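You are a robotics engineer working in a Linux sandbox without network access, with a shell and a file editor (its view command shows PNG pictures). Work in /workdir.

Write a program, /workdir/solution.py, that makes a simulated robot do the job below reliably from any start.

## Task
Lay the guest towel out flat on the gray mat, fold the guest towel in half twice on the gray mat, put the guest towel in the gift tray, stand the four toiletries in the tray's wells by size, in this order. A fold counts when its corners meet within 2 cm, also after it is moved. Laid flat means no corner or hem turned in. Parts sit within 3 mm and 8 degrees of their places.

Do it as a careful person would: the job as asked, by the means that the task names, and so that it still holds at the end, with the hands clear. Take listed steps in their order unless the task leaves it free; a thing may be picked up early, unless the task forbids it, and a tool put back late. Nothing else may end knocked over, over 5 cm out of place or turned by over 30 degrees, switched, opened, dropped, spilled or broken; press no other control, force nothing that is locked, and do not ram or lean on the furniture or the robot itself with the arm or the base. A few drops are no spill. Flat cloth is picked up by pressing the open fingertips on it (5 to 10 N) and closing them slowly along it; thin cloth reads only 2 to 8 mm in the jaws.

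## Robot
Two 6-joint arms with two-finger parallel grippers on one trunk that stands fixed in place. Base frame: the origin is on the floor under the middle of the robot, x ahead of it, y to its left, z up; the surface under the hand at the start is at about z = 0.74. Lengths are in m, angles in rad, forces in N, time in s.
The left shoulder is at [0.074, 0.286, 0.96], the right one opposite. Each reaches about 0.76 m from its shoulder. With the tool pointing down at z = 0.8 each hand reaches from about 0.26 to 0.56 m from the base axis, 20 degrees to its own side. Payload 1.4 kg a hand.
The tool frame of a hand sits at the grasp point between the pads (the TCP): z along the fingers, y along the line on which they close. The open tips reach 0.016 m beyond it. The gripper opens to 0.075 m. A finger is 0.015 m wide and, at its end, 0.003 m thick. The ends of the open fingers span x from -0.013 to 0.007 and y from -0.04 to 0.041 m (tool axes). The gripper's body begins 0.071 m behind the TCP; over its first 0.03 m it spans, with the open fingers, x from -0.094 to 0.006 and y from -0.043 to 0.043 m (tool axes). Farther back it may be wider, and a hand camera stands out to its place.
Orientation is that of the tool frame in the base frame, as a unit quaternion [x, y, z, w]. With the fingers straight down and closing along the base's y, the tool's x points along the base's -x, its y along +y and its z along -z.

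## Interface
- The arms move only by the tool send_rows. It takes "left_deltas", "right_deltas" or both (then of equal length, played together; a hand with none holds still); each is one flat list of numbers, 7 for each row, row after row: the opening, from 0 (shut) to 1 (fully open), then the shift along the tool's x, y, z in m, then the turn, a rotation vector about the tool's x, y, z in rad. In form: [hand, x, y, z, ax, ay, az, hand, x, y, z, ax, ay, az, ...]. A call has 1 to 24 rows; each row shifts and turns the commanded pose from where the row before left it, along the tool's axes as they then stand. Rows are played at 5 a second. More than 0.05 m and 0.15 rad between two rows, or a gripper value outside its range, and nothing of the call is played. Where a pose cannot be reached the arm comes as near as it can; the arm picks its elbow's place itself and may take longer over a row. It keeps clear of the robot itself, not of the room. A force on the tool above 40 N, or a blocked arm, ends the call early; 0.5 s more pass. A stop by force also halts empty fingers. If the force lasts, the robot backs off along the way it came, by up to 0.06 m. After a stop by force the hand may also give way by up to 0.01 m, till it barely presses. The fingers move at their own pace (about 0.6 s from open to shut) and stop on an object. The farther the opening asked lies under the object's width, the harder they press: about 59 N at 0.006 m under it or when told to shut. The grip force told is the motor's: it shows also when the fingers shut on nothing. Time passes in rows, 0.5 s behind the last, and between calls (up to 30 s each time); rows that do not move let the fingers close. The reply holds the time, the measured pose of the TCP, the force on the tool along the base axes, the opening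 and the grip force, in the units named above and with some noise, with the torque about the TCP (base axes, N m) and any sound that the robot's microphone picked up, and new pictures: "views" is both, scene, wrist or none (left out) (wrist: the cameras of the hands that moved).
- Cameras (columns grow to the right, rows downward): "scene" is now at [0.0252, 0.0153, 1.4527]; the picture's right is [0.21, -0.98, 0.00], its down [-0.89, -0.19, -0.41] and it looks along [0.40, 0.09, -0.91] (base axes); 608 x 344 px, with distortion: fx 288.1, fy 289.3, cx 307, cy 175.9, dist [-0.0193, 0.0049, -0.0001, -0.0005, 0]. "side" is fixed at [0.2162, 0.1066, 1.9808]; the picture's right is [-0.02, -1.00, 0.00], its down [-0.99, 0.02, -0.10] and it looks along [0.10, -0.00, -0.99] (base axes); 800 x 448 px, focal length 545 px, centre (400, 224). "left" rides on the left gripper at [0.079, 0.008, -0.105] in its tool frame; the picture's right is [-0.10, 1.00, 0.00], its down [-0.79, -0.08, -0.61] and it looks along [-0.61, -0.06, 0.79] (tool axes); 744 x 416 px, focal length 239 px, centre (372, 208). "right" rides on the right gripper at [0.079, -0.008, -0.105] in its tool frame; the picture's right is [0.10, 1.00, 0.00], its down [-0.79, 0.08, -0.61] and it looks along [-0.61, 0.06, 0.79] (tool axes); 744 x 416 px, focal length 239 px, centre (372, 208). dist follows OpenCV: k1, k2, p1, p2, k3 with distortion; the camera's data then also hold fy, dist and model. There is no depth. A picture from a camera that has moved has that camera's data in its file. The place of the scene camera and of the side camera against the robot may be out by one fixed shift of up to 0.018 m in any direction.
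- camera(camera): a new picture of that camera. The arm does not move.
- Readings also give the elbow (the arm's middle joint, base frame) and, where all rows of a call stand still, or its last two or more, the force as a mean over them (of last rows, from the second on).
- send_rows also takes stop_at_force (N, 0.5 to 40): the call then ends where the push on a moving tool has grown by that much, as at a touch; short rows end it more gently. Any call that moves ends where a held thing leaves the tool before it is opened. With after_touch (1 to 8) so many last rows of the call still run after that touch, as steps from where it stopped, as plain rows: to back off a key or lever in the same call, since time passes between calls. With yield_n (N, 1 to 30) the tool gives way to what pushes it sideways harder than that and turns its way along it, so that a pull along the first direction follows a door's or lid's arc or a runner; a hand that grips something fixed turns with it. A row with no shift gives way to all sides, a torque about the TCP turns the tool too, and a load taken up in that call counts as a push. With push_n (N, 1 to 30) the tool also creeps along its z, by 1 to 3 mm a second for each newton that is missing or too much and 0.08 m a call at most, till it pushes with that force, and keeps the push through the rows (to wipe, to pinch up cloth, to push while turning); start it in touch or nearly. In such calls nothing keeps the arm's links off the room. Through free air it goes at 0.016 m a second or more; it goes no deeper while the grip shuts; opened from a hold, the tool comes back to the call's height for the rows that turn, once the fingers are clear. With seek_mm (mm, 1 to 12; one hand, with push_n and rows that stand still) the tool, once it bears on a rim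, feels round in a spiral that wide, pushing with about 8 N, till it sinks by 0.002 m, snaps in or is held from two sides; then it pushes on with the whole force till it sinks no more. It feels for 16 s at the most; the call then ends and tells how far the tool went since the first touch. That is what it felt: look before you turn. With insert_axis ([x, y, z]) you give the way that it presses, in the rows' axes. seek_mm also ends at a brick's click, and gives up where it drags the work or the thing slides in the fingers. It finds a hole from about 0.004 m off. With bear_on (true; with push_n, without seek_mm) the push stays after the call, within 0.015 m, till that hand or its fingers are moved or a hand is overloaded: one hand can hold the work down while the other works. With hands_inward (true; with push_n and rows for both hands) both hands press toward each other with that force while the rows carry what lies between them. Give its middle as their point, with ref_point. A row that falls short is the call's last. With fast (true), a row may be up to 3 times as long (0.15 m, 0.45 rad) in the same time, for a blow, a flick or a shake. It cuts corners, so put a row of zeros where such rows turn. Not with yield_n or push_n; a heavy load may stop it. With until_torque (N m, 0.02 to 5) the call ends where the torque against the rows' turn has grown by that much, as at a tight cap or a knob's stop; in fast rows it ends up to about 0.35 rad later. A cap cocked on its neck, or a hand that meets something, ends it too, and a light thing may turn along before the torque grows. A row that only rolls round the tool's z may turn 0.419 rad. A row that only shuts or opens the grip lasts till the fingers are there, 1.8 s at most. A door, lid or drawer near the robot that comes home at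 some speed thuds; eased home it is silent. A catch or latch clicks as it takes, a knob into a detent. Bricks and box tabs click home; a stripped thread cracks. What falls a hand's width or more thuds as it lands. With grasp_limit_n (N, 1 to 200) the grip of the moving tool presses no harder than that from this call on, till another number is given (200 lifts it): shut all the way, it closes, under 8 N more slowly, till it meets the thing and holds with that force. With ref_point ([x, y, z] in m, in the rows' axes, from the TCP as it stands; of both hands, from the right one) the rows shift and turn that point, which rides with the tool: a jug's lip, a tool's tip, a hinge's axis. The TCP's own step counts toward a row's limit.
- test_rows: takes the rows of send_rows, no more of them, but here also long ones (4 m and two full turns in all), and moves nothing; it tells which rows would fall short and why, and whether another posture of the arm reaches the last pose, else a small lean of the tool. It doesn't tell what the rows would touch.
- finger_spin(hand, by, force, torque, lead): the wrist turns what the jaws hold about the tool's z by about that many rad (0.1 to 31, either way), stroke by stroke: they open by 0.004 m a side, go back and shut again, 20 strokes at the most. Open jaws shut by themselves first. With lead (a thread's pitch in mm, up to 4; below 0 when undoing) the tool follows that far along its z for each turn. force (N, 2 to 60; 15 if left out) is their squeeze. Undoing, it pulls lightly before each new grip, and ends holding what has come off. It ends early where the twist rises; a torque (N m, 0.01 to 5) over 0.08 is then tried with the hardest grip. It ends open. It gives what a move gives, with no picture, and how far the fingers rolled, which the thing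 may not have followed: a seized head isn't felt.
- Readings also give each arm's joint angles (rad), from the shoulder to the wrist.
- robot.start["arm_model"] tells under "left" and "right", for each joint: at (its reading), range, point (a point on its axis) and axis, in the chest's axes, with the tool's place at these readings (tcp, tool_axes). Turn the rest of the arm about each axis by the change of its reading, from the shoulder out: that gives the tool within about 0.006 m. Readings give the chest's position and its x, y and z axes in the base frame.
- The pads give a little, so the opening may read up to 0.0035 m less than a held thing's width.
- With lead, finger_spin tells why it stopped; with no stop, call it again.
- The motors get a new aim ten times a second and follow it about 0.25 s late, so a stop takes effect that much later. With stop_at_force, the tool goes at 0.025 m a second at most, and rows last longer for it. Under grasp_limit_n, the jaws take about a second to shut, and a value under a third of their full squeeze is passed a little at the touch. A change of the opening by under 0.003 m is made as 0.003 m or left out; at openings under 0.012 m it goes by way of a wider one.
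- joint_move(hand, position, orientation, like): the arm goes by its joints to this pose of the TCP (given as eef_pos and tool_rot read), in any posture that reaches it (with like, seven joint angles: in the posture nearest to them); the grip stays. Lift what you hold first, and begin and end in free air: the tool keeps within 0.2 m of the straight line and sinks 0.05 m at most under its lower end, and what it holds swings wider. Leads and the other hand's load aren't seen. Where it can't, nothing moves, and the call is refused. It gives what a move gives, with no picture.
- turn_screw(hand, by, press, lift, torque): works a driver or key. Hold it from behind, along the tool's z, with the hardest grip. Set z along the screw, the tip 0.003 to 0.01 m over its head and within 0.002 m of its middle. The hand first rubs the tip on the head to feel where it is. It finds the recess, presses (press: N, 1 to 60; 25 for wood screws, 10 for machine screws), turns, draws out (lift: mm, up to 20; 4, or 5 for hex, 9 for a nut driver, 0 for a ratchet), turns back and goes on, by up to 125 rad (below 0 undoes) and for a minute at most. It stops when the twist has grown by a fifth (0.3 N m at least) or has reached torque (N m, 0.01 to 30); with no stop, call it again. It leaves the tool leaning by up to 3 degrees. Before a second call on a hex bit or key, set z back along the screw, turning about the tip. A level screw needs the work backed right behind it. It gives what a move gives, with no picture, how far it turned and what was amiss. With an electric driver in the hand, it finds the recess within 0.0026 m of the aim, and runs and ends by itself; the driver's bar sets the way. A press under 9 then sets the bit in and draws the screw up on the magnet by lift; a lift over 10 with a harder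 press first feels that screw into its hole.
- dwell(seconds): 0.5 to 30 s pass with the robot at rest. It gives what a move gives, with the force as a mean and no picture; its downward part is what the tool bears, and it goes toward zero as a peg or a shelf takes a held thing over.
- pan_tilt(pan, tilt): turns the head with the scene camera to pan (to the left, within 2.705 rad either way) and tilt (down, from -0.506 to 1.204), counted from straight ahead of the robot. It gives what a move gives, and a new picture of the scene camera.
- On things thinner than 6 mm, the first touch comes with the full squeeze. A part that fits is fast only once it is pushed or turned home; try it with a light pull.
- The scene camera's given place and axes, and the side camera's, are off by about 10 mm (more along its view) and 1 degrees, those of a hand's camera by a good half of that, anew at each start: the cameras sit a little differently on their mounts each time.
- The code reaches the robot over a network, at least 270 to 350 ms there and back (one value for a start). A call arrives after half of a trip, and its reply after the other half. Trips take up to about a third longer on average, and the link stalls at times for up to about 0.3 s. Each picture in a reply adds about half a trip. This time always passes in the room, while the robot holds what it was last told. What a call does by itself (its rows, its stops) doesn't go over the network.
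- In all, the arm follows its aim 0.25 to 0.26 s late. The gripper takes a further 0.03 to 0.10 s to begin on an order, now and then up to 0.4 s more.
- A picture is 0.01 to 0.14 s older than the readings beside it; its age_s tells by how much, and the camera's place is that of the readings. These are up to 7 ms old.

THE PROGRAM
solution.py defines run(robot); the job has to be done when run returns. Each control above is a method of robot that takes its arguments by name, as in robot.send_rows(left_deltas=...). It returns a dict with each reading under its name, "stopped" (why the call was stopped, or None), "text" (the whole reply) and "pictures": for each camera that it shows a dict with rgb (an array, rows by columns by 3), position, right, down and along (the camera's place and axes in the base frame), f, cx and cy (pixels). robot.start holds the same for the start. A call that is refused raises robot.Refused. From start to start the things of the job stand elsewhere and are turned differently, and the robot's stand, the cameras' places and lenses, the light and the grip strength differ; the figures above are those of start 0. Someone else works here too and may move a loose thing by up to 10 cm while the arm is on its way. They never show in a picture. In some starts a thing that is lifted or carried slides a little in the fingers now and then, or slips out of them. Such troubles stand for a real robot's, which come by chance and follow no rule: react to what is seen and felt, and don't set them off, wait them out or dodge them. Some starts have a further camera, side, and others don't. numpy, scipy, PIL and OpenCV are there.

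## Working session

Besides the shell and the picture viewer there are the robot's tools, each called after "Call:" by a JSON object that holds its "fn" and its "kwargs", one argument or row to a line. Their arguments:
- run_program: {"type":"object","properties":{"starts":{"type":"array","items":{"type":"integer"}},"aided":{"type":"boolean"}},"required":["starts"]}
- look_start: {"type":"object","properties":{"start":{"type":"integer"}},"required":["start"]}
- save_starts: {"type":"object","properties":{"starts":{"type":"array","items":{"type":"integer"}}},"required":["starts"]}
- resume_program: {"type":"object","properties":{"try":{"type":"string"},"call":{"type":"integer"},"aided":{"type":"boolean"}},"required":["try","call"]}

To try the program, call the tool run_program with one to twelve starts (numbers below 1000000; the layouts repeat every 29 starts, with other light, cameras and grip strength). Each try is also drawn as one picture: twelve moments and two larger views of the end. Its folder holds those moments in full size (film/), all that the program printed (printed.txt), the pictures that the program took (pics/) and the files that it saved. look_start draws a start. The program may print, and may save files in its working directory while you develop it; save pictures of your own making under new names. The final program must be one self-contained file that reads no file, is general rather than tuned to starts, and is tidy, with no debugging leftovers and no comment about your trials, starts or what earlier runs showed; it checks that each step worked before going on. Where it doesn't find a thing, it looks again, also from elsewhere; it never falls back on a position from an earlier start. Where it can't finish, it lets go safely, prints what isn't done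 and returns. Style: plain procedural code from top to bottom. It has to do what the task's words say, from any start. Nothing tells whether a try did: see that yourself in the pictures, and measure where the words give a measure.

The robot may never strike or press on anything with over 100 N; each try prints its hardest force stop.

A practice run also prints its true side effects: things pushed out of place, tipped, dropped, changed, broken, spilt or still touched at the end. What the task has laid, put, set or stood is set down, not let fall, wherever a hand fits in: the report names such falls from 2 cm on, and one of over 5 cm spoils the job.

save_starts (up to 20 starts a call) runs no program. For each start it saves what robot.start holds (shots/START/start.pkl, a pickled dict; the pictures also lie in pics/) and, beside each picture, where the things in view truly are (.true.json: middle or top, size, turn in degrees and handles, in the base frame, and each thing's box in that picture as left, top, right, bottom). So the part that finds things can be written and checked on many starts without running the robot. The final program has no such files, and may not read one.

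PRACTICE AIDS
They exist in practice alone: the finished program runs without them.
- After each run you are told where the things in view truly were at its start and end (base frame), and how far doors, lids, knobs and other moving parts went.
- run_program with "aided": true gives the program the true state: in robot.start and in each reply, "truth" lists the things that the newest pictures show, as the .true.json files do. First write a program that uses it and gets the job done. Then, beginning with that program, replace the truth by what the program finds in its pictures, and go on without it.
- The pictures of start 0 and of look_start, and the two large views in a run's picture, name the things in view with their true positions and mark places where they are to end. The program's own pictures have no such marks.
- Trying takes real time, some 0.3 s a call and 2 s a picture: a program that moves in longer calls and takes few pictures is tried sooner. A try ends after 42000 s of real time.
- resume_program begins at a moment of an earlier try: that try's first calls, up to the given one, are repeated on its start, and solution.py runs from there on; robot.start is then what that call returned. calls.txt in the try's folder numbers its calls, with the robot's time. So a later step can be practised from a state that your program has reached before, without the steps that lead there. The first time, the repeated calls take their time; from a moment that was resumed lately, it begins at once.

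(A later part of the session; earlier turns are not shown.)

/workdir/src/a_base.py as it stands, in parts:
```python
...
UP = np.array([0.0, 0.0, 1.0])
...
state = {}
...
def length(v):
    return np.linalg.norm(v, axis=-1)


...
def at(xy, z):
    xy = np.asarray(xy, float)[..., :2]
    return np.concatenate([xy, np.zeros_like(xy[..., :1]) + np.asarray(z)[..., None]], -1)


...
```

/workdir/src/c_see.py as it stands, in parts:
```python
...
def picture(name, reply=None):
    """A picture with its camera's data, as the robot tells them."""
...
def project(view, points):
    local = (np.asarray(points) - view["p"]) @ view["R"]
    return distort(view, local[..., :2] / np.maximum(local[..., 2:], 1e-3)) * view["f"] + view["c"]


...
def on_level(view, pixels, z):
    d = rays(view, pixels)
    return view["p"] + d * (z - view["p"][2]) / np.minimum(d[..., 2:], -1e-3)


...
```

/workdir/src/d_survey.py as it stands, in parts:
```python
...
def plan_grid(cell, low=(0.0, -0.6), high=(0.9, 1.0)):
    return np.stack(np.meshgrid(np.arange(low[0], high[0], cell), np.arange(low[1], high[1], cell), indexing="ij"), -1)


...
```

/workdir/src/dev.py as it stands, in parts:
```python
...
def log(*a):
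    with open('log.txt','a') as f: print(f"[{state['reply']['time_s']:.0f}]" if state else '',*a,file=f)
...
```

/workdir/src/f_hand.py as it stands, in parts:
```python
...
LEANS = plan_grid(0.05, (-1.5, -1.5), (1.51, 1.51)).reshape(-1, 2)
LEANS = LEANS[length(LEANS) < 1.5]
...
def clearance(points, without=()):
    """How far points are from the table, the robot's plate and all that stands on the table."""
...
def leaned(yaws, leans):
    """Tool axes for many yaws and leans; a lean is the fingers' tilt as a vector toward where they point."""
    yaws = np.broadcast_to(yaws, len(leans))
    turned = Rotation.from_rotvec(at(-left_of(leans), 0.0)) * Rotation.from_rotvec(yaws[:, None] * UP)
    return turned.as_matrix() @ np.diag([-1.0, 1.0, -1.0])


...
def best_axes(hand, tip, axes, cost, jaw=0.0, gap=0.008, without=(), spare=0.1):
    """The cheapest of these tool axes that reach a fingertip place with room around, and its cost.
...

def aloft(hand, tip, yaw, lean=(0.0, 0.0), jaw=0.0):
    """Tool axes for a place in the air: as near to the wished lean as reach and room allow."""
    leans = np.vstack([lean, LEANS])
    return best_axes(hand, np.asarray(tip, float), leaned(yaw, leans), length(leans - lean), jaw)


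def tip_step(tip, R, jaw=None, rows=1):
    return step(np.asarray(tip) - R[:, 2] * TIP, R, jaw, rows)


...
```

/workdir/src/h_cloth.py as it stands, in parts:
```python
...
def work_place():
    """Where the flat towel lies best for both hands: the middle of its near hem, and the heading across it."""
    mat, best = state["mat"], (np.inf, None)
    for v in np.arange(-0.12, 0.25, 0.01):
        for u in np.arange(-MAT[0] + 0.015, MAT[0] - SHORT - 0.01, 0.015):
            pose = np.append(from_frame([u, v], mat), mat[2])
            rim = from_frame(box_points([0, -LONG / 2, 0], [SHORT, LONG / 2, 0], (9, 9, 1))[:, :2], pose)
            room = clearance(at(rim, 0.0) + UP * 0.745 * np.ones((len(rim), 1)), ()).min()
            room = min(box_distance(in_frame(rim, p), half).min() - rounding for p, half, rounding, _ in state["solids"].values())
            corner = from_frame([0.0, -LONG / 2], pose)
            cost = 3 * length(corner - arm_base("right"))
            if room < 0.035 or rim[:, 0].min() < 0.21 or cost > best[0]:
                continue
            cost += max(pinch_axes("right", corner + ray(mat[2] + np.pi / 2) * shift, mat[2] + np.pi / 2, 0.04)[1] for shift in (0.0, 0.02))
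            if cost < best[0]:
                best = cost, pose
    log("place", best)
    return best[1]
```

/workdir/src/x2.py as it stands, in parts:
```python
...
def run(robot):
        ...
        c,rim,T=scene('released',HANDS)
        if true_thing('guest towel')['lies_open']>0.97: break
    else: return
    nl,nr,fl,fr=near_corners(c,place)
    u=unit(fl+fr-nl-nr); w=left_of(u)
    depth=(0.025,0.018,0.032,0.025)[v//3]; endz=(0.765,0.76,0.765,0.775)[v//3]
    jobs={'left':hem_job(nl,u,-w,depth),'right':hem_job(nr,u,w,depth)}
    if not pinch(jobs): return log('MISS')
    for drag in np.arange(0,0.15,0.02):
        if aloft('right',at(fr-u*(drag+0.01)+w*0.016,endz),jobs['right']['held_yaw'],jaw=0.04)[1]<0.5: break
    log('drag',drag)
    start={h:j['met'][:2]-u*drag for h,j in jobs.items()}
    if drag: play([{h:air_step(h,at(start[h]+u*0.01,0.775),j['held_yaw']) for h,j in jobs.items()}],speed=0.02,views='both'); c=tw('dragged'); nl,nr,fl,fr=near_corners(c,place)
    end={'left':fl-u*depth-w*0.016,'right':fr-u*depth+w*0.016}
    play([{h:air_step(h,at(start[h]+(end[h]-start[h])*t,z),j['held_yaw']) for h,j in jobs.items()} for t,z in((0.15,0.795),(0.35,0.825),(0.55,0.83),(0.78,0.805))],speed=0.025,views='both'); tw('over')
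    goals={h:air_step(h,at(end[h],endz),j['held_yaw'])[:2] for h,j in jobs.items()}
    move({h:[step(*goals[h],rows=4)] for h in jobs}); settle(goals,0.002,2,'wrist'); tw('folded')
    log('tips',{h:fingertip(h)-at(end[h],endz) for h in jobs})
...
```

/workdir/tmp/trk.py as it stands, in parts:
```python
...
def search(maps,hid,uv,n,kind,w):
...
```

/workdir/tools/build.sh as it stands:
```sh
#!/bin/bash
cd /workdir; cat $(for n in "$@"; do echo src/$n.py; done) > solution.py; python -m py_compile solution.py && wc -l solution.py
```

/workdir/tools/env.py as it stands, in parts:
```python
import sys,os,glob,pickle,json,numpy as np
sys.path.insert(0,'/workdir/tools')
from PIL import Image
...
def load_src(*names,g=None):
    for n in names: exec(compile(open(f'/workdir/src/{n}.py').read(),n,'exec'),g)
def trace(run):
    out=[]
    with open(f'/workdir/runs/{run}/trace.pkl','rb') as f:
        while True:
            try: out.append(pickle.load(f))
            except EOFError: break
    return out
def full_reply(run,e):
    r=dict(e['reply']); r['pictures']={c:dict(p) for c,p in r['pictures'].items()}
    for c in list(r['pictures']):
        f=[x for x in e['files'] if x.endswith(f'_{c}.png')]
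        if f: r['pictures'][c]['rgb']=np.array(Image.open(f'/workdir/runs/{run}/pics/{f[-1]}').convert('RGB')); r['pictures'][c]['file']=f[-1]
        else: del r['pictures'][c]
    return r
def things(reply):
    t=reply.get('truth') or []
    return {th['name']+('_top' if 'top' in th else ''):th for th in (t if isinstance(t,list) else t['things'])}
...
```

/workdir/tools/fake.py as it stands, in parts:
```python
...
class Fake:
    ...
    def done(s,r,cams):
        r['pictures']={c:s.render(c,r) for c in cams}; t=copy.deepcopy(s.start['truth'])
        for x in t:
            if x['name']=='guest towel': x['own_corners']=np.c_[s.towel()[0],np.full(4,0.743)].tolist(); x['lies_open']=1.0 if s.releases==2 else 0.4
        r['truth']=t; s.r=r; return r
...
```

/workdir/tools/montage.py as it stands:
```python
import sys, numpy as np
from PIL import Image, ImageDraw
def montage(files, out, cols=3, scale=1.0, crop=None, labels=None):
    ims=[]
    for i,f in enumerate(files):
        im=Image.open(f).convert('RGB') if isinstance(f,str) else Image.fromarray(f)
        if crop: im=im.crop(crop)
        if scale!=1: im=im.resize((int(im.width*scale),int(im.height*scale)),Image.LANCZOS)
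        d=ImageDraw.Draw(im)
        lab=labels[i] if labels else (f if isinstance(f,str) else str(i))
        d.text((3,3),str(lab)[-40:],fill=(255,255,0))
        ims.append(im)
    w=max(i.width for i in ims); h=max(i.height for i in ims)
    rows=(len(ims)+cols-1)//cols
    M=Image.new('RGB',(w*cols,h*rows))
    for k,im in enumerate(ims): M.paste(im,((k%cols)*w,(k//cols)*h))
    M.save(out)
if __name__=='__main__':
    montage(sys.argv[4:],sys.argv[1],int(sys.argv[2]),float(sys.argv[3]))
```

```bash
cd /workdir; python - <<'E'
s=open('src/f_hand.py').read()
s=s.replace('''def aloft(hand, tip, yaw, lean=(0.0, 0.0), jaw=0.0):
    """Tool axes for a place in the air: as near to the wished lean as reach and room allow."""
    leans = np.vstack([lean, LEANS])
    return best_axes(hand, np.asarray(tip, float), leaned(yaw, leans), length(leans - lean), jaw)
''','''def aloft(hand, tip, yaw, lean=(0.0, 0.0), jaw=0.0):
    """Tool axes for a place in the air, and their cost: as near to the wished yaw and lean as reach and room allow."""
    leans, tried = np.vstack([lean, LEANS]), []
    for extra in (0.0, 0.2, -0.2, 0.4, -0.4, 0.6, -0.6):
        tried.append(best_axes(hand, np.asarray(tip, float), leaned(yaw + extra, leans), length(leans - lean) + abs(extra), jaw))
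        if tried[-1][1] < 10:
            break
    return min(tried, key=lambda found: found[1])
''')
open('src/f_hand.py','w').write(s)
s=open('src/x2.py').read()
s=s.replace("for drag in np.arange(0,0.15,0.02):","for drag in np.arange(0,max(nr[0]-0.21,0.001),0.02):").replace("jaw=0.04)[1]<0.5: break","jaw=0.04)[1]<0.65: break")
open('src/x2.py','w').write(s)
s=open('src/h_cloth.py').read()
s=s.replace("            room = clearance(at(rim, 0.0) + UP * 0.745 * np.ones((len(rim), 1)), ()).min()\n","")
open('src/h_cloth.py','w').write(s)
E
tools/build.sh a_base b_move c_see d_survey e_tray f_hand g_towel h_cloth dev x2; python tools/fake.py 0 31 62  2>&1 | tail; python -c "
print([l+29*v for v,l in enumerate([0,2,4,13,1,6,15,16,25,8,22,10])])"
```

```text
1092 solution.py
[11] place (np.float64(1.1860534821320272), array([ 0.2171,  0.2508, -0.0002]))
[73] drag 0.02
  call 43 right margin 0.118 room -0.001 [0.511 0.232 0.771]
31 ok sim 146 calls 68 real 7
[11] place (np.float64(1.6072583101449331), array([ 0.2363,  0.3407, -0.001 ]))
[84] drag 0.08
  call 17 left margin 0.221 room -0.001 [0.09  0.549 0.978]
62 ok sim 138 calls 64 real 5
[11] place (np.float64(1.5873481121485051), array([ 0.2173,  0.3406, -0.0009]))
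[77] drag 0.02
[0, 31, 62, 100, 117, 151, 189, 219, 257, 269, 312, 329]
```

Call:
{"fn": "run_program", "kwargs": {
  "starts": [0,31,62,100,117,151,189,219,257,269,312,329],
  "aided": true
}}

```text
start 0: the program ran to its end; ended at 138 s after 50 calls; force stops 0; side effects: none; picture: runs/006_start0/film.png
truly, at the start (base frame, m): guest towel middle [0.393, 0.382, 0.761], its own corners [[0.353, 0.488, 0.743], [0.325, 0.331, 0.743], [0.294, 0.279, 0.743], [0.407, 0.476, 0.787]], 31% lying open; gray mat top [0.371, 0.19, 0.74], turned -90.0 degrees; gift tray top [0.401, -0.074, 0.755], turned -90.0 degrees; gift tray middle [0.401, -0.11, 0.762], turned -90.0 degrees; hand cream pot middle [0.233, -0.092, 0.774], turned -90.0 degrees; rose oil vial middle [0.233, -0.218, 0.785], turned -90.0 degrees; bath salts tube middle [0.244, -0.005, 0.779], turned 74.0 degrees; balm stick middle [0.233, -0.16, 0.783], turned -90.0 degrees; black prep board middle [0.361, -0.11, 0.745], turned -90.0 degrees
truly, at the end (base frame, m): guest towel middle [0.309, 0.25, 0.752], its own corners [[0.235, 0.448, 0.748], [0.331, 0.301, 0.743], [0.242, 0.051, 0.743], [0.234, 0.245, 0.744]], 40% lying open; gray mat top [0.371, 0.19, 0.74], turned -90.0 degrees; gift tray top [0.401, -0.074, 0.755], turned -90.0 degrees; gift tray middle [0.401, -0.11, 0.762], turned -90.0 degrees; hand cream pot middle [0.233, -0.092, 0.774], turned -90.0 degrees; rose oil vial middle [0.233, -0.218, 0.785], turned -90.0 degrees; bath salts tube middle [0.244, -0.005, 0.779], turned 74.0 degrees; balm stick middle [0.233, -0.16, 0.783], turned -90.0 degrees; black prep board middle [0.361, -0.11, 0.745], turned -90.0 degrees

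start 31: the program crashed; ended at 14 s after 6 calls; force stops 0; side effects: none; picture: runs/006_start31/film.png
truly, at the start (base frame, m): guest towel middle [0.443, 0.432, 0.761], its own corners [[0.403, 0.538, 0.743], [0.375, 0.381, 0.743], [0.344, 0.329, 0.743], [0.457, 0.526, 0.787]], 31% lying open; gray mat top [0.421, 0.24, 0.74], turned -90.0 degrees; gift tray top [0.454, 0.001, 0.755], turned -93.0 degrees; gift tray middle [0.453, -0.035, 0.762], turned -93.0 degrees; hand cream pot middle [0.286, -0.009, 0.774], turned -93.0 degrees; rose oil vial middle [0.271, -0.156, 0.785], turned -179.0 degrees; bath salts tube middle [0.29, 0.071, 0.779], turned -93.0 degrees; balm stick middle [0.275, -0.064, 0.783], turned -49.0 degrees; black prep board middle [0.413, -0.033, 0.745], turned -93.0 degrees
truly, at the end (base frame, m): guest towel middle [0.443, 0.432, 0.761], its own corners [[0.403, 0.538, 0.743], [0.375, 0.381, 0.743], [0.344, 0.329, 0.743], [0.457, 0.526, 0.787]], 31% lying open; gray mat top [0.421, 0.24, 0.74], turned -90.0 degrees; gift tray top [0.454, 0.001, 0.755], turned -93.0 degrees; gift tray middle [0.453, -0.035, 0.762], turned -93.0 degrees; hand cream pot middle [0.286, -0.009, 0.774], turned -93.0 degrees; rose oil vial middle [0.271, -0.156, 0.785], turned -179.0 degrees; bath salts tube middle [0.29, 0.071, 0.779], turned -93.0 degrees; balm stick middle [0.275, -0.064, 0.783], turned -49.0 degrees
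Traceback (most recent call last):
  File "solution.py", line 1032, in run
    truth_solids()
    ~~~~~~~~~~~~^^
  File "solution.py", line 995, in truth_solids
    state['solids']['board']=(np.array([*b['centre'][:2],np.radians(b['yaw']+90)]),BOARD_HALF,0,BOARD_TOP)
                                         ~^^^^^^^^^^
TypeError: 'NoneType' object is not subscriptable

start 62: the program crashed; ended at 15 s after 6 calls; force stops 0; side effects: none; picture: runs/006_start62/film.png
truly, at the start (base frame, m): guest towel middle [0.393, 0.432, 0.761], its own corners [[0.353, 0.538, 0.743], [0.325, 0.381, 0.743], [0.294, 0.329, 0.743], [0.407, 0.526, 0.787]], 31% lying open; gray mat top [0.371, 0.24, 0.74], turned -90.0 degrees; gift tray top [0.389, -0.006, 0.755], turned 2.0 degrees; gift tray middle [0.425, -0.005, 0.762], turned 2.0 degrees; hand cream pot middle [0.328, -0.175, 0.774], turned -95.0 degrees; rose oil vial middle [0.232, -0.191, 0.785], turned -138.0 degrees; bath salts tube middle [0.233, 0.038, 0.779], turned -90.0 degrees; balm stick middle [0.233, -0.11, 0.783], turned -90.0 degrees; black prep board middle [0.361, -0.06, 0.745], turned -90.0 degrees
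truly, at the end (base frame, m): guest towel middle [0.393, 0.432, 0.761], its own corners [[0.353, 0.538, 0.743], [0.325, 0.381, 0.743], [0.294, 0.329, 0.743], [0.407, 0.526, 0.787]], 31% lying open; gray mat top [0.371, 0.24, 0.74], turned -90.0 degrees; gift tray top [0.389, -0.006, 0.755], turned 2.0 degrees; gift tray middle [0.425, -0.005, 0.762], turned 2.0 degrees; hand cream pot middle [0.328, -0.175, 0.774], turned -95.0 degrees; rose oil vial middle [0.232, -0.191, 0.785], turned -138.0 degrees; bath salts tube middle [0.233, 0.038, 0.779], turned -90.0 degrees; balm stick middle [0.233, -0.11, 0.783], turned -90.0 degrees
Traceback (most recent call last):
  File "solution.py", line 1032, in run
    truth_solids()
    ~~~~~~~~~~~~^^
  File "solution.py", line 995, in truth_solids
    state['solids']['board']=(np.array([*b['centre'][:2],np.radians(b['yaw']+90)]),BOARD_HALF,0,BOARD_TOP)
                                         ~^^^^^^^^^^
TypeError: 'NoneType' object is not subscriptable

start 100: the program crashed; ended at 14 s after 6 calls; force stops 0; side effects: none; picture: runs/006_start100/film.png
truly, at the start (base frame, m): guest towel middle [0.393, 0.432, 0.761], its own corners [[0.353, 0.538, 0.743], [0.325, 0.381, 0.743], [0.294, 0.329, 0.743], [0.407, 0.526, 0.787]], 31% lying open; gray mat top [0.371, 0.24, 0.74], turned -90.0 degrees; gift tray top [0.401, -0.024, 0.755], turned -90.0 degrees; gift tray middle [0.401, -0.06, 0.762], turned -90.0 degrees; hand cream pot middle [0.233, -0.042, 0.774], turned -90.0 degrees; rose oil vial middle [0.241, -0.23, 0.754], turned -1.0 degrees; bath salts tube middle [0.233, 0.038, 0.779], turned -90.0 degrees; balm stick middle [0.243, -0.102, 0.783], turned 125.0 degrees; black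 prep board middle [0.361, -0.06, 0.745], turned -90.0 degrees
truly, at the end (base frame, m): guest towel middle [0.393, 0.432, 0.761], its own corners [[0.353, 0.538, 0.743], [0.325, 0.381, 0.743], [0.294, 0.329, 0.743], [0.407, 0.526, 0.787]], 31% lying open; gray mat top [0.371, 0.24, 0.74], turned -90.0 degrees; gift tray top [0.401, -0.024, 0.755], turned -90.0 degrees; gift tray middle [0.401, -0.06, 0.762], turned -90.0 degrees; hand cream pot middle [0.233, -0.042, 0.774], turned -90.0 degrees; rose oil vial middle [0.241, -0.23, 0.754], turned -1.0 degrees; bath salts tube middle [0.233, 0.038, 0.779], turned -90.0 degrees; balm stick middle [0.243, -0.102, 0.783], turned 125.0 degrees
Traceback (most recent call last):
  File "solution.py", line 1032, in run
    truth_solids()
    ~~~~~~~~~~~~^^
  File "solution.py", line 995, in truth_solids
    state['solids']['board']=(np.array([*b['centre'][:2],np.radians(b['yaw']+90)]),BOARD_HALF,0,BOARD_TOP)
                                         ~^^^^^^^^^^
TypeError: 'NoneType' object is not subscriptable

start 117: the program ran to its end; ended at 131 s after 53 calls; force stops 1, the hardest at 60 N; side effects: none; picture: runs/006_start117/film.png
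truly, at the start (base frame, m): guest towel middle [0.393, 0.382, 0.761], its own corners [[0.353, 0.488, 0.743], [0.325, 0.331, 0.743], [0.294, 0.279, 0.743], [0.407, 0.476, 0.787]], 31% lying open; gray mat top [0.371, 0.19, 0.74], turned -90.0 degrees; gift tray top [0.401, 0.048, 0.755], turned -90.0 degrees; gift tray middle [0.401, 0.012, 0.762], turned -90.0 degrees; hand cream pot middle [0.331, -0.257, 0.771], turned 178.0 degrees; rose oil vial middle [0.25, -0.209, 0.785], turned -108.0 degrees; bath salts tube middle [0.233, -0.012, 0.779], turned -90.0 degrees; balm stick middle [0.233, -0.16, 0.783], turned -90.0 degrees; black prep board middle [0.361, -0.11, 0.745], turned -90.0 degrees
truly, at the end (base frame, m): guest towel middle [0.328, 0.366, 0.752], its own corners [[0.389, 0.562, 0.755], [0.402, 0.474, 0.744], [0.315, 0.143, 0.752], [0.322, 0.313, 0.743]], 40% lying open; gray mat top [0.371, 0.19, 0.74], turned -90.0 degrees; gift tray top [0.401, 0.048, 0.755], turned -90.0 degrees; gift tray middle [0.401, 0.012, 0.762], turned -90.0 degrees; hand cream pot middle [0.331, -0.257, 0.771], turned 178.0 degrees; rose oil vial middle [0.25, -0.209, 0.785], turned -108.0 degrees; bath salts tube middle [0.233, -0.012, 0.779], turned -90.0 degrees; balm stick middle [0.233, -0.16, 0.783], turned -90.0 degrees; black prep board middle [0.361, -0.11, 0.745], turned -90.0 degrees

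start 151: the program crashed; ended at 14 s after 6 calls; force stops 0; side effects: none; picture: runs/006_start151/film.png
truly, at the start (base frame, m): guest towel middle [0.493, 0.432, 0.761], its own corners [[0.453, 0.538, 0.743], [0.425, 0.381, 0.743], [0.394, 0.329, 0.743], [0.507, 0.526, 0.787]], 31% lying open; gray mat top [0.471, 0.24, 0.74], turned -90.0 degrees; gift tray top [0.501, -0.024, 0.755], turned -90.0 degrees; gift tray middle [0.501, -0.06, 0.762], turned -90.0 degrees; hand cream pot middle [0.333, -0.042, 0.774], turned -90.0 degrees; rose oil vial middle [0.327, -0.19, 0.785], turned 85.0 degrees; bath salts tube middle [0.333, 0.038, 0.779], turned -90.0 degrees; balm stick middle [0.333, -0.11, 0.783], turned -90.0 degrees; black prep board middle [0.461, -0.06, 0.745], turned -90.0 degrees
truly, at the end (base frame, m): guest towel middle [0.493, 0.432, 0.761], its own corners [[0.453, 0.538, 0.743], [0.425, 0.381, 0.743], [0.394, 0.329, 0.743], [0.507, 0.526, 0.787]], 31% lying open; gray mat top [0.471, 0.24, 0.74], turned -90.0 degrees; gift tray top [0.501, -0.024, 0.755], turned -90.0 degrees; gift tray middle [0.501, -0.06, 0.762], turned -90.0 degrees; hand cream pot middle [0.333, -0.042, 0.774], turned -90.0 degrees; rose oil vial middle [0.327, -0.19, 0.785], turned 85.0 degrees; bath salts tube middle [0.333, 0.038, 0.779], turned -90.0 degrees; balm stick middle [0.333, -0.11, 0.783], turned -90.0 degrees
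Traceback (most recent call last):
  File "solution.py", line 1032, in run
    truth_solids()
    ~~~~~~~~~~~~^^
  File "solution.py", line 995, in truth_solids
    state['solids']['board']=(np.array([*b['centre'][:2],np.radians(b['yaw']+90)]),BOARD_HALF,0,BOARD_TOP)
                                         ~^^^^^^^^^^
TypeError: 'NoneType' object is not subscriptable

start 189: the program crashed; ended at 14 s after 6 calls; force stops 0; side effects: none; picture: runs/006_start189/film.png
truly, at the start (base frame, m): guest towel middle [0.493, 0.532, 0.761], its own corners [[0.453, 0.638, 0.743], [0.425, 0.481, 0.743], [0.394, 0.429, 0.743], [0.507, 0.626, 0.787]], 31% lying open; gray mat top [0.471, 0.34, 0.74], turned -90.0 degrees; gift tray top [0.501, 0.076, 0.755], turned -90.0 degrees; gift tray middle [0.501, 0.04, 0.762], turned -90.0 degrees; hand cream pot middle [0.333, 0.058, 0.774], turned -90.0 degrees; rose oil vial middle [0.333, -0.068, 0.785], turned -90.0 degrees; bath salts tube middle [0.333, 0.138, 0.779], turned -90.0 degrees; balm stick middle [0.335, -0.02, 0.783], turned 11.0 degrees; black prep board middle [0.461, 0.04, 0.745], turned -90.0 degrees
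truly, at the end (base frame, m): guest towel middle [0.493, 0.532, 0.761], its own corners [[0.453, 0.638, 0.743], [0.425, 0.481, 0.743], [0.394, 0.429, 0.743], [0.507, 0.626, 0.787]], 31% lying open; gray mat top [0.471, 0.34, 0.74], turned -90.0 degrees; gift tray top [0.501, 0.076, 0.755], turned -90.0 degrees; gift tray middle [0.501, 0.04, 0.762], turned -90.0 degrees; hand cream pot middle [0.333, 0.058, 0.774], turned -90.0 degrees; rose oil vial middle [0.333, -0.068, 0.785], turned -90.0 degrees; bath salts tube middle [0.333, 0.138, 0.779], turned -90.0 degrees; balm stick middle [0.335, -0.02, 0.783], turned 11.0 degrees
Traceback (most recent call last):
  File "solution.py", line 1032, in run
    truth_solids()
    ~~~~~~~~~~~~^^
  File "solution.py", line 995, in truth_solids
    state['solids']['board']=(np.array([*b['centre'][:2],np.radians(b['yaw']+90)]),BOARD_HALF,0,BOARD_TOP)
                                         ~^^^^^^^^^^
TypeError: 'NoneType' object is not subscriptable

start 219: the program ran to its end; ended at 155 s after 53 calls; force stops 0; side effects: none; picture: runs/006_start219/film.png
truly, at the start (base frame, m): guest towel middle [0.443, 0.332, 0.761], its own corners [[0.403, 0.438, 0.743], [0.375, 0.281, 0.743], [0.344, 0.229, 0.743], [0.457, 0.426, 0.787]], 31% lying open; gray mat top [0.421, 0.14, 0.74], turned -90.0 degrees; gift tray top [0.526, -0.1, 0.755], turned -178.0 degrees; gift tray middle [0.49, -0.101, 0.762], turned -178.0 degrees; hand cream pot middle [0.279, -0.139, 0.774], turned -88.0 degrees; rose oil vial middle [0.337, -0.276, 0.785], turned -114.0 degrees; bath salts tube middle [0.276, -0.059, 0.779], turned -88.0 degrees; balm stick middle [0.391, -0.261, 0.783], turned -110.0 degrees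; black prep board middle [0.407, -0.153, 0.745], turned -88.0 degrees
truly, at the end (base frame, m): guest towel middle [0.364, 0.219, 0.747], its own corners [[0.361, 0.333, 0.743], [0.505, 0.129, 0.743], [0.245, 0.063, 0.745], [0.186, 0.306, 0.745]], 68% lying open; gray mat top [0.421, 0.14, 0.74], turned -90.0 degrees; gift tray top [0.526, -0.1, 0.755], turned -178.0 degrees; gift tray middle [0.49, -0.101, 0.762], turned -178.0 degrees; hand cream pot middle [0.279, -0.139, 0.774], turned -88.0 degrees; rose oil vial middle [0.337, -0.276, 0.785], turned -114.0 degrees; bath salts tube middle [0.276, -0.059, 0.779], turned -88.0 degrees; balm stick middle [0.391, -0.261, 0.783], turned -110.0 degrees; black prep board middle [0.407, -0.153, 0.745], turned -88.0 degrees

start 257: the program crashed; ended at 14 s after 6 calls; force stops 0; side effects: none; picture: runs/006_start257/film.png
truly, at the start (base frame, m): guest towel middle [0.393, 0.432, 0.761], its own corners [[0.353, 0.538, 0.743], [0.325, 0.381, 0.743], [0.294, 0.329, 0.743], [0.407, 0.526, 0.787]], 31% lying open; gray mat top [0.371, 0.24, 0.74], turned -90.0 degrees; gift tray top [0.487, 0.047, 0.755], turned -155.0 degrees; gift tray middle [0.454, 0.032, 0.762], turned -155.0 degrees; hand cream pot middle [0.233, -0.042, 0.774], turned -90.0 degrees; rose oil vial middle [0.335, -0.23, 0.755], turned 2.0 degrees; bath salts tube middle [0.233, 0.038, 0.779], turned -90.0 degrees; balm stick middle [0.289, -0.234, 0.751], turned -1.0 degrees; black prep board middle [0.361, -0.06, 0.745], turned -90.0 degrees
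truly, at the end (base frame, m): guest towel middle [0.393, 0.432, 0.761], its own corners [[0.353, 0.538, 0.743], [0.325, 0.381, 0.743], [0.294, 0.329, 0.743], [0.407, 0.526, 0.787]], 31% lying open; gray mat top [0.371, 0.24, 0.74], turned -90.0 degrees; gift tray top [0.487, 0.047, 0.755], turned -155.0 degrees; gift tray middle [0.454, 0.032, 0.762], turned -155.0 degrees; hand cream pot middle [0.233, -0.042, 0.774], turned -90.0 degrees; rose oil vial middle [0.335, -0.23, 0.755], turned 2.0 degrees; bath salts tube middle [0.233, 0.038, 0.779], turned -90.0 degrees; balm stick middle [0.289, -0.234, 0.751], turned -1.0 degrees
Traceback (most recent call last):
  File "solution.py", line 1032, in run
    truth_solids()
    ~~~~~~~~~~~~^^
  File "solution.py", line 995, in truth_solids
    state['solids']['board']=(np.array([*b['centre'][:2],np.radians(b['yaw']+90)]),BOARD_HALF,0,BOARD_TOP)
                                         ~^^^^^^^^^^
TypeError: 'NoneType' object is not subscriptable

start 269: the program crashed; ended at 14 s after 6 calls; force stops 0; side effects: none; picture: runs/006_start269/film.png
truly, at the start (base frame, m): guest towel middle [0.393, 0.482, 0.761], its own corners [[0.353, 0.588, 0.743], [0.325, 0.432, 0.743], [0.294, 0.379, 0.743], [0.407, 0.576, 0.787]], 31% lying open; gray mat top [0.371, 0.29, 0.74], turned -90.0 degrees; gift tray top [0.401, 0.026, 0.755], turned -90.0 degrees; gift tray middle [0.401, -0.01, 0.762], turned -90.0 degrees; hand cream pot middle [0.233, 0.008, 0.774], turned -90.0 degrees; rose oil vial middle [0.233, -0.118, 0.785], turned -90.0 degrees; bath salts tube middle [0.233, 0.088, 0.779], turned -90.0 degrees; balm stick middle [0.233, -0.06, 0.783], turned -90.0 degrees; black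 prep board middle [0.361, -0.01, 0.745], turned -90.0 degrees
truly, at the end (base frame, m): guest towel middle [0.393, 0.482, 0.761], its own corners [[0.353, 0.588, 0.743], [0.325, 0.432, 0.743], [0.294, 0.379, 0.743], [0.407, 0.576, 0.787]], 31% lying open; gray mat top [0.371, 0.29, 0.74], turned -90.0 degrees; gift tray top [0.401, 0.026, 0.755], turned -90.0 degrees; gift tray middle [0.401, -0.01, 0.762], turned -90.0 degrees; hand cream pot middle [0.233, 0.008, 0.774], turned -90.0 degrees; rose oil vial middle [0.233, -0.118, 0.785], turned -90.0 degrees; bath salts tube middle [0.233, 0.088, 0.779], turned -90.0 degrees; balm stick middle [0.233, -0.06, 0.783], turned -90.0 degrees
Traceback (most recent call last):
  File "solution.py", line 1032, in run
    truth_solids()
    ~~~~~~~~~~~~^^
  File "solution.py", line 995, in truth_solids
    state['solids']['board']=(np.array([*b['centre'][:2],np.radians(b['yaw']+90)]),BOARD_HALF,0,BOARD_TOP)
                                         ~^^^^^^^^^^
TypeError: 'NoneType' object is not subscriptable

start 312: the program ran to its end; ended at 99 s after 38 calls; force stops 0; side effects: guest towel is still touched; picture: runs/006_start312/film.png
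truly, at the start (base frame, m): guest towel middle [0.443, 0.332, 0.761], its own corners [[0.403, 0.438, 0.743], [0.375, 0.281, 0.743], [0.344, 0.229, 0.743], [0.457, 0.426, 0.787]], 31% lying open; gray mat top [0.421, 0.14, 0.74], turned -90.0 degrees; gift tray top [0.531, -0.049, 0.755], turned -90.0 degrees; gift tray middle [0.531, -0.085, 0.762], turned -90.0 degrees; hand cream pot middle [0.29, -0.138, 0.774], turned -89.0 degrees; rose oil vial middle [0.292, -0.264, 0.785], turned -89.0 degrees; bath salts tube middle [0.292, -0.035, 0.779], turned 78.0 degrees; balm stick middle [0.291, -0.206, 0.783], turned -89.0 degrees; black prep board middle [0.418, -0.154, 0.745], turned -89.0 degrees
truly, at the end (base frame, m): guest towel middle [0.35, 0.271, 0.745], its own corners [[0.491, 0.445, 0.744], [0.253, 0.463, 0.775], [0.207, 0.096, 0.747], [0.458, 0.072, 0.743]], 99% lying open; gray mat top [0.421, 0.14, 0.74], turned -90.0 degrees; gift tray top [0.531, -0.049, 0.755], turned -90.0 degrees; gift tray middle [0.531, -0.085, 0.762], turned -90.0 degrees; hand cream pot middle [0.29, -0.138, 0.774], turned -89.0 degrees; rose oil vial middle [0.292, -0.264, 0.785], turned -89.0 degrees; bath salts tube middle [0.292, -0.035, 0.779], turned 78.0 degrees; balm stick middle [0.291, -0.206, 0.783], turned -89.0 degrees; black prep board middle [0.418, -0.154, 0.745], turned -89.0 degrees

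start 329: the program crashed; ended at 15 s after 6 calls; force stops 0; side effects: none; picture: runs/006_start329/film.png
truly, at the start (base frame, m): guest towel middle [0.393, 0.432, 0.761], its own corners [[0.353, 0.538, 0.743], [0.325, 0.382, 0.743], [0.294, 0.329, 0.743], [0.407, 0.526, 0.787]], 31% lying open; gray mat top [0.371, 0.24, 0.74], turned -90.0 degrees; gift tray top [0.505, 0.07, 0.755], turned 178.0 degrees; gift tray middle [0.469, 0.071, 0.762], turned 178.0 degrees; hand cream pot middle [0.255, 0.001, 0.774], turned -89.0 degrees; rose oil vial middle [0.258, -0.125, 0.785], turned -89.0 degrees; bath salts tube middle [0.358, -0.121, 0.779], turned 92.0 degrees; balm stick middle [0.284, 0.064, 0.783], turned 167.0 degrees; black prep board middle [0.383, -0.014, 0.745], turned -89.0 degrees
truly, at the end (base frame, m): guest towel middle [0.393, 0.432, 0.761], its own corners [[0.353, 0.538, 0.743], [0.325, 0.382, 0.743], [0.294, 0.329, 0.743], [0.407, 0.526, 0.787]], 31% lying open; gray mat top [0.371, 0.24, 0.74], turned -90.0 degrees; gift tray top [0.505, 0.07, 0.755], turned 178.0 degrees; gift tray middle [0.469, 0.071, 0.762], turned 178.0 degrees; hand cream pot middle [0.255, 0.001, 0.774], turned -89.0 degrees; rose oil vial middle [0.258, -0.125, 0.785], turned -89.0 degrees; bath salts tube middle [0.358, -0.121, 0.779], turned 92.0 degrees; balm stick middle [0.284, 0.064, 0.783], turned 167.0 degrees
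Traceback (most recent call last):
  File "solution.py", line 1032, in run
    truth_solids()
    ~~~~~~~~~~~~^^
  File "solution.py", line 995, in truth_solids
    state['solids']['board']=(np.array([*b['centre'][:2],np.radians(b['yaw']+90)]),BOARD_HALF,0,BOARD_TOP)
                                         ~^^^^^^^^^^
TypeError: 'NoneType' object is not subscriptable
```

```bash
cd /workdir; cat > tools/lg.py <<'E'
import sys,re
for run in sys.argv[2:]:
    print('==',run)
    for l in open(f'/workdir/runs/{run}/log.txt'):
        if re.search(sys.argv[1],l):
            l=re.sub(r'np\.float64\(([-\d.e]+)\)',lambda m:'%.3f'%float(m.group(1)),l.rstrip()); l=re.sub(r'array\(|\)|\'','',l); l=re.sub(r' +',' ',l)
            l=re.sub(r'(?<![\d])0\.','.',l); l=re.sub(r' edges .*','',l); print(l[:210])
E
python tools/lg.py 'TOWEL|held|MISS|variant|second|stopped' 006_start0 006_start117 | grep -v 'start TOWEL'; python tools/lg.py 'down|met|servo' 006_start312
```

```text
== 006_start0
[19] variant 0
[36] held {left: .0055}
[38] hung TOWEL [[.357, .485, .743], [.31, .333, .743], [.327, .336, .99], [.361, .448, .783]] open .2 top .99
[48] C moved TOWEL [[.316, .468, .743], [.249, .311, .743], [.237, .096, .747], [.289, .338, .753]] open .4 top .778
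[48] second corner 1
[66] held {left: .0, right: .0043}
[66] MISS
[72] missed TOWEL [[.314, .469, .743], [.242, .314, .743], [.232, .1, .76], [.286, .345, .751]] open .4 top .777
[91] held {left: .0, right: .0062}
[91] MISS
[98] missed TOWEL [[.319, .47, .743], [.242, .314, .743], [.216, .111, .749], [.285, .346, .752]] open .4 top .777
[122] held {left: .0048, right: .0046}
[125] hung2 TOWEL [[.374, .451, 1.04], [.36, .326, .824], [.378, .071, 1.025], [.291, .248, .952]] open .27 top 1.06
[125] held {left: .0048, right: .0046} .3459097988209801
[131] laid TOWEL [[.235, .447, .749], [.33, .301, .743], [.244, .07, .75], [.234, .245, .743]] open .38 top .79
[138] released TOWEL [[.235, .448, .748], [.331, .301, .743], [.242, .051, .743], [.234, .245, .744]] open .4 top .787
== 006_start117
[19] variant 4
[32] held {left: .0038}
[36] hung TOWEL [[.366, .557, .743], [.356, .562, .752], [.359, .528, 1.069], [.374, .555, .863]] open .12 top 1.085
[47] C moved TOWEL [[.345, .521, .743], [.3, .471, .743], [.238, .216, .763], [.325, .424, .749]] open .39 top .773
[47] second corner 0
[70] held {left: .007, right: .007}
[74] hung2 TOWEL [[.367, .589, .978], [.383, .43, .826], [.345, .165, 1.04], [.373, .313, .88]] open .19 top 1.053
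[74] held {left: .0038, right: .007} .33422205822900036
[81] laid TOWEL [[.276, .607, .743], [.462, .439, .744], [.235, .179, .78], [.318, .326, .743]] open .56 top .78
[88] released TOWEL [[.285, .616, .743], [.462, .438, .744], [.224, .175, .772], [.317, .326, .743]] open .6 top .772
[102] held {left: .003, right: .0038}
[104] hung2 TOWEL [[.281, .56, .868], [.43, .463, .744], [.265, .185, .879], [.312, .318, .744]] open .45 top .879
[104] held {left: .003, right: .0038} .33402945154586217
 #40 t=108.6 real=874 send_rows {left_deltas: 22, right_deltas: 22, views: both} l [.3008, .5115, .7609] F[-3.1, -.1, 11.3] w.003 g59.8 r [.293, .178, .7717] F[1.5, 10.4, 4.7] w.0038 g59.7 stopped in row 16 (le
[109] laid TOWEL [[.302, .515, .741], [.394, .469, .744], [.3, .141, .769], [.328, .301, .743]] open .36 top .783
[113] released TOWEL [[.305, .512, .744], [.399, .464, .744], [.31, .142, .767], [.325, .3, .743]] open .38 top .787
 #44 t=115.4 real=927 send_rows {left_deltas: 11, right_deltas: 11, fast: True, views: wrist} l [.2975, .5403, .8808] F[4.4, 6.8, -1.2] w.0748 g.0 r [.2516, .1847, .8767] F[-1.6, -10.0, -1.2] w.0748 g.0 stopped
[126] held {left: .0041, right: .0}
[126] MISS
[130] missed TOWEL [[.389, .562, .755], [.402, .474, .744], [.315, .143, .752], [.322, .313, .743]] open .4 top .782
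== 006_start312
[22] servo left [.3444 .2232] {at: [.3394, .2242], out: [-.9934, -.115 ], angle: 1.530, index: np.int64(0}
[27] down {left: [.0035, .0001, .0015]}
[34] met left [ .0032 -.0006 .0017] [-. -.]
[53] servo left [.5024 .3692] {at: [.5084, .3682], out: [.9976, .0695], angle: 1.754, index: np.int64(68}
[53] servo right [.2504 .1112] {at: [.2474, .1102], out: [-.5494, -.8356], angle: 1.505, index: np.int64(8}
[59] down {left: [ .0012, -.0003, .0008], right: [-.0006, -.0001, .0017]}
[63] met left [-.0021 -.0006 .0013] [-.02 -. ]
[63] met right [.0007 .0003 .0018] [-. -.01]
[88] servo left [.24 .466] {at: [.238, .463], out: [-.6332, .774 ], angle: 1.571, index: np.int64(151}
[88] servo right [.21 .093] {at: [.202, .092], out: [-.7299, -.6835], angle: 1.570, index: np.int64(0}
[94] down {left: [-. , -.0002, .0034], right: [ .0005, -.0135, .0317]}
[98] met left [ .0061 -.002 .0016] [ .1 -.02]
[98] met right [ .0012 -.0131 .0103] [-.01 -.01]
```

```bash
cd /workdir; cat > tools/plan.py <<'E'
# montage of scene pictures, cropped around the mat's free part; usage: plan.py out cols run [run...]
import sys; sys.path.insert(0,'/workdir/tools')
from env import *
load_src('a_base','b_move','c_see','d_survey',g=globals())
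ims=[];labs=[]
for run in sys.argv[3:]:
    run,_,rng=run.partition(':'); tr=trace(run); mine=[]
    for e in tr[6:]:
        r=full_reply(run,e)
        if 'scene' not in r['pictures']: continue
        state.update({k:v for k,v in tr[-1]['st'].items()})
        v=picture('scene',r); m=state['mat']
        g=plan_grid(0.002,m[:2]+[-0.27,-0.22],m[:2]+[0.22,0.42])[::-1,::-1]
        px=project(v,at(g,0.745)).astype(np.float32); im=cv2.remap(v['rgb'],px[...,0],px[...,1],cv2.INTER_CUBIC)
        T=things(r).get('guest towel')
        if T:
            for c,nm in zip(T['own_corners'],'ABCD'):
                q=on_level(v,project(v,c),0.745)[:2]; q=((g[0,0]-q)/0.002)[::-1].astype(int)
                cv2.circle(im,tuple(map(int,q)),2,(255,0,0),-1); cv2.putText(im,nm,(int(q[0])+3,int(q[1])-3),0,0.4,(255,255,0))
        mine.append((im,f"{run[4:]} #{e['n']} {T and T['lies_open']}"))
    if rng: mine=[mine[int(k)] for k in rng.split(',') if -len(mine)<=int(k)<len(mine)]
    ims+=[a for a,b in mine]; labs+=[b for a,b in mine]
montage(ims,sys.argv[1],int(sys.argv[2]),labels=labs)
E
python tools/plan.py tmp/m.png 5 006_start0:1,2,3,5,8 006_start117:1,2,3,5,8 006_start219:1,2,3,5,8 006_start312:1,2,3,4,5
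```

```text
(no output)
```

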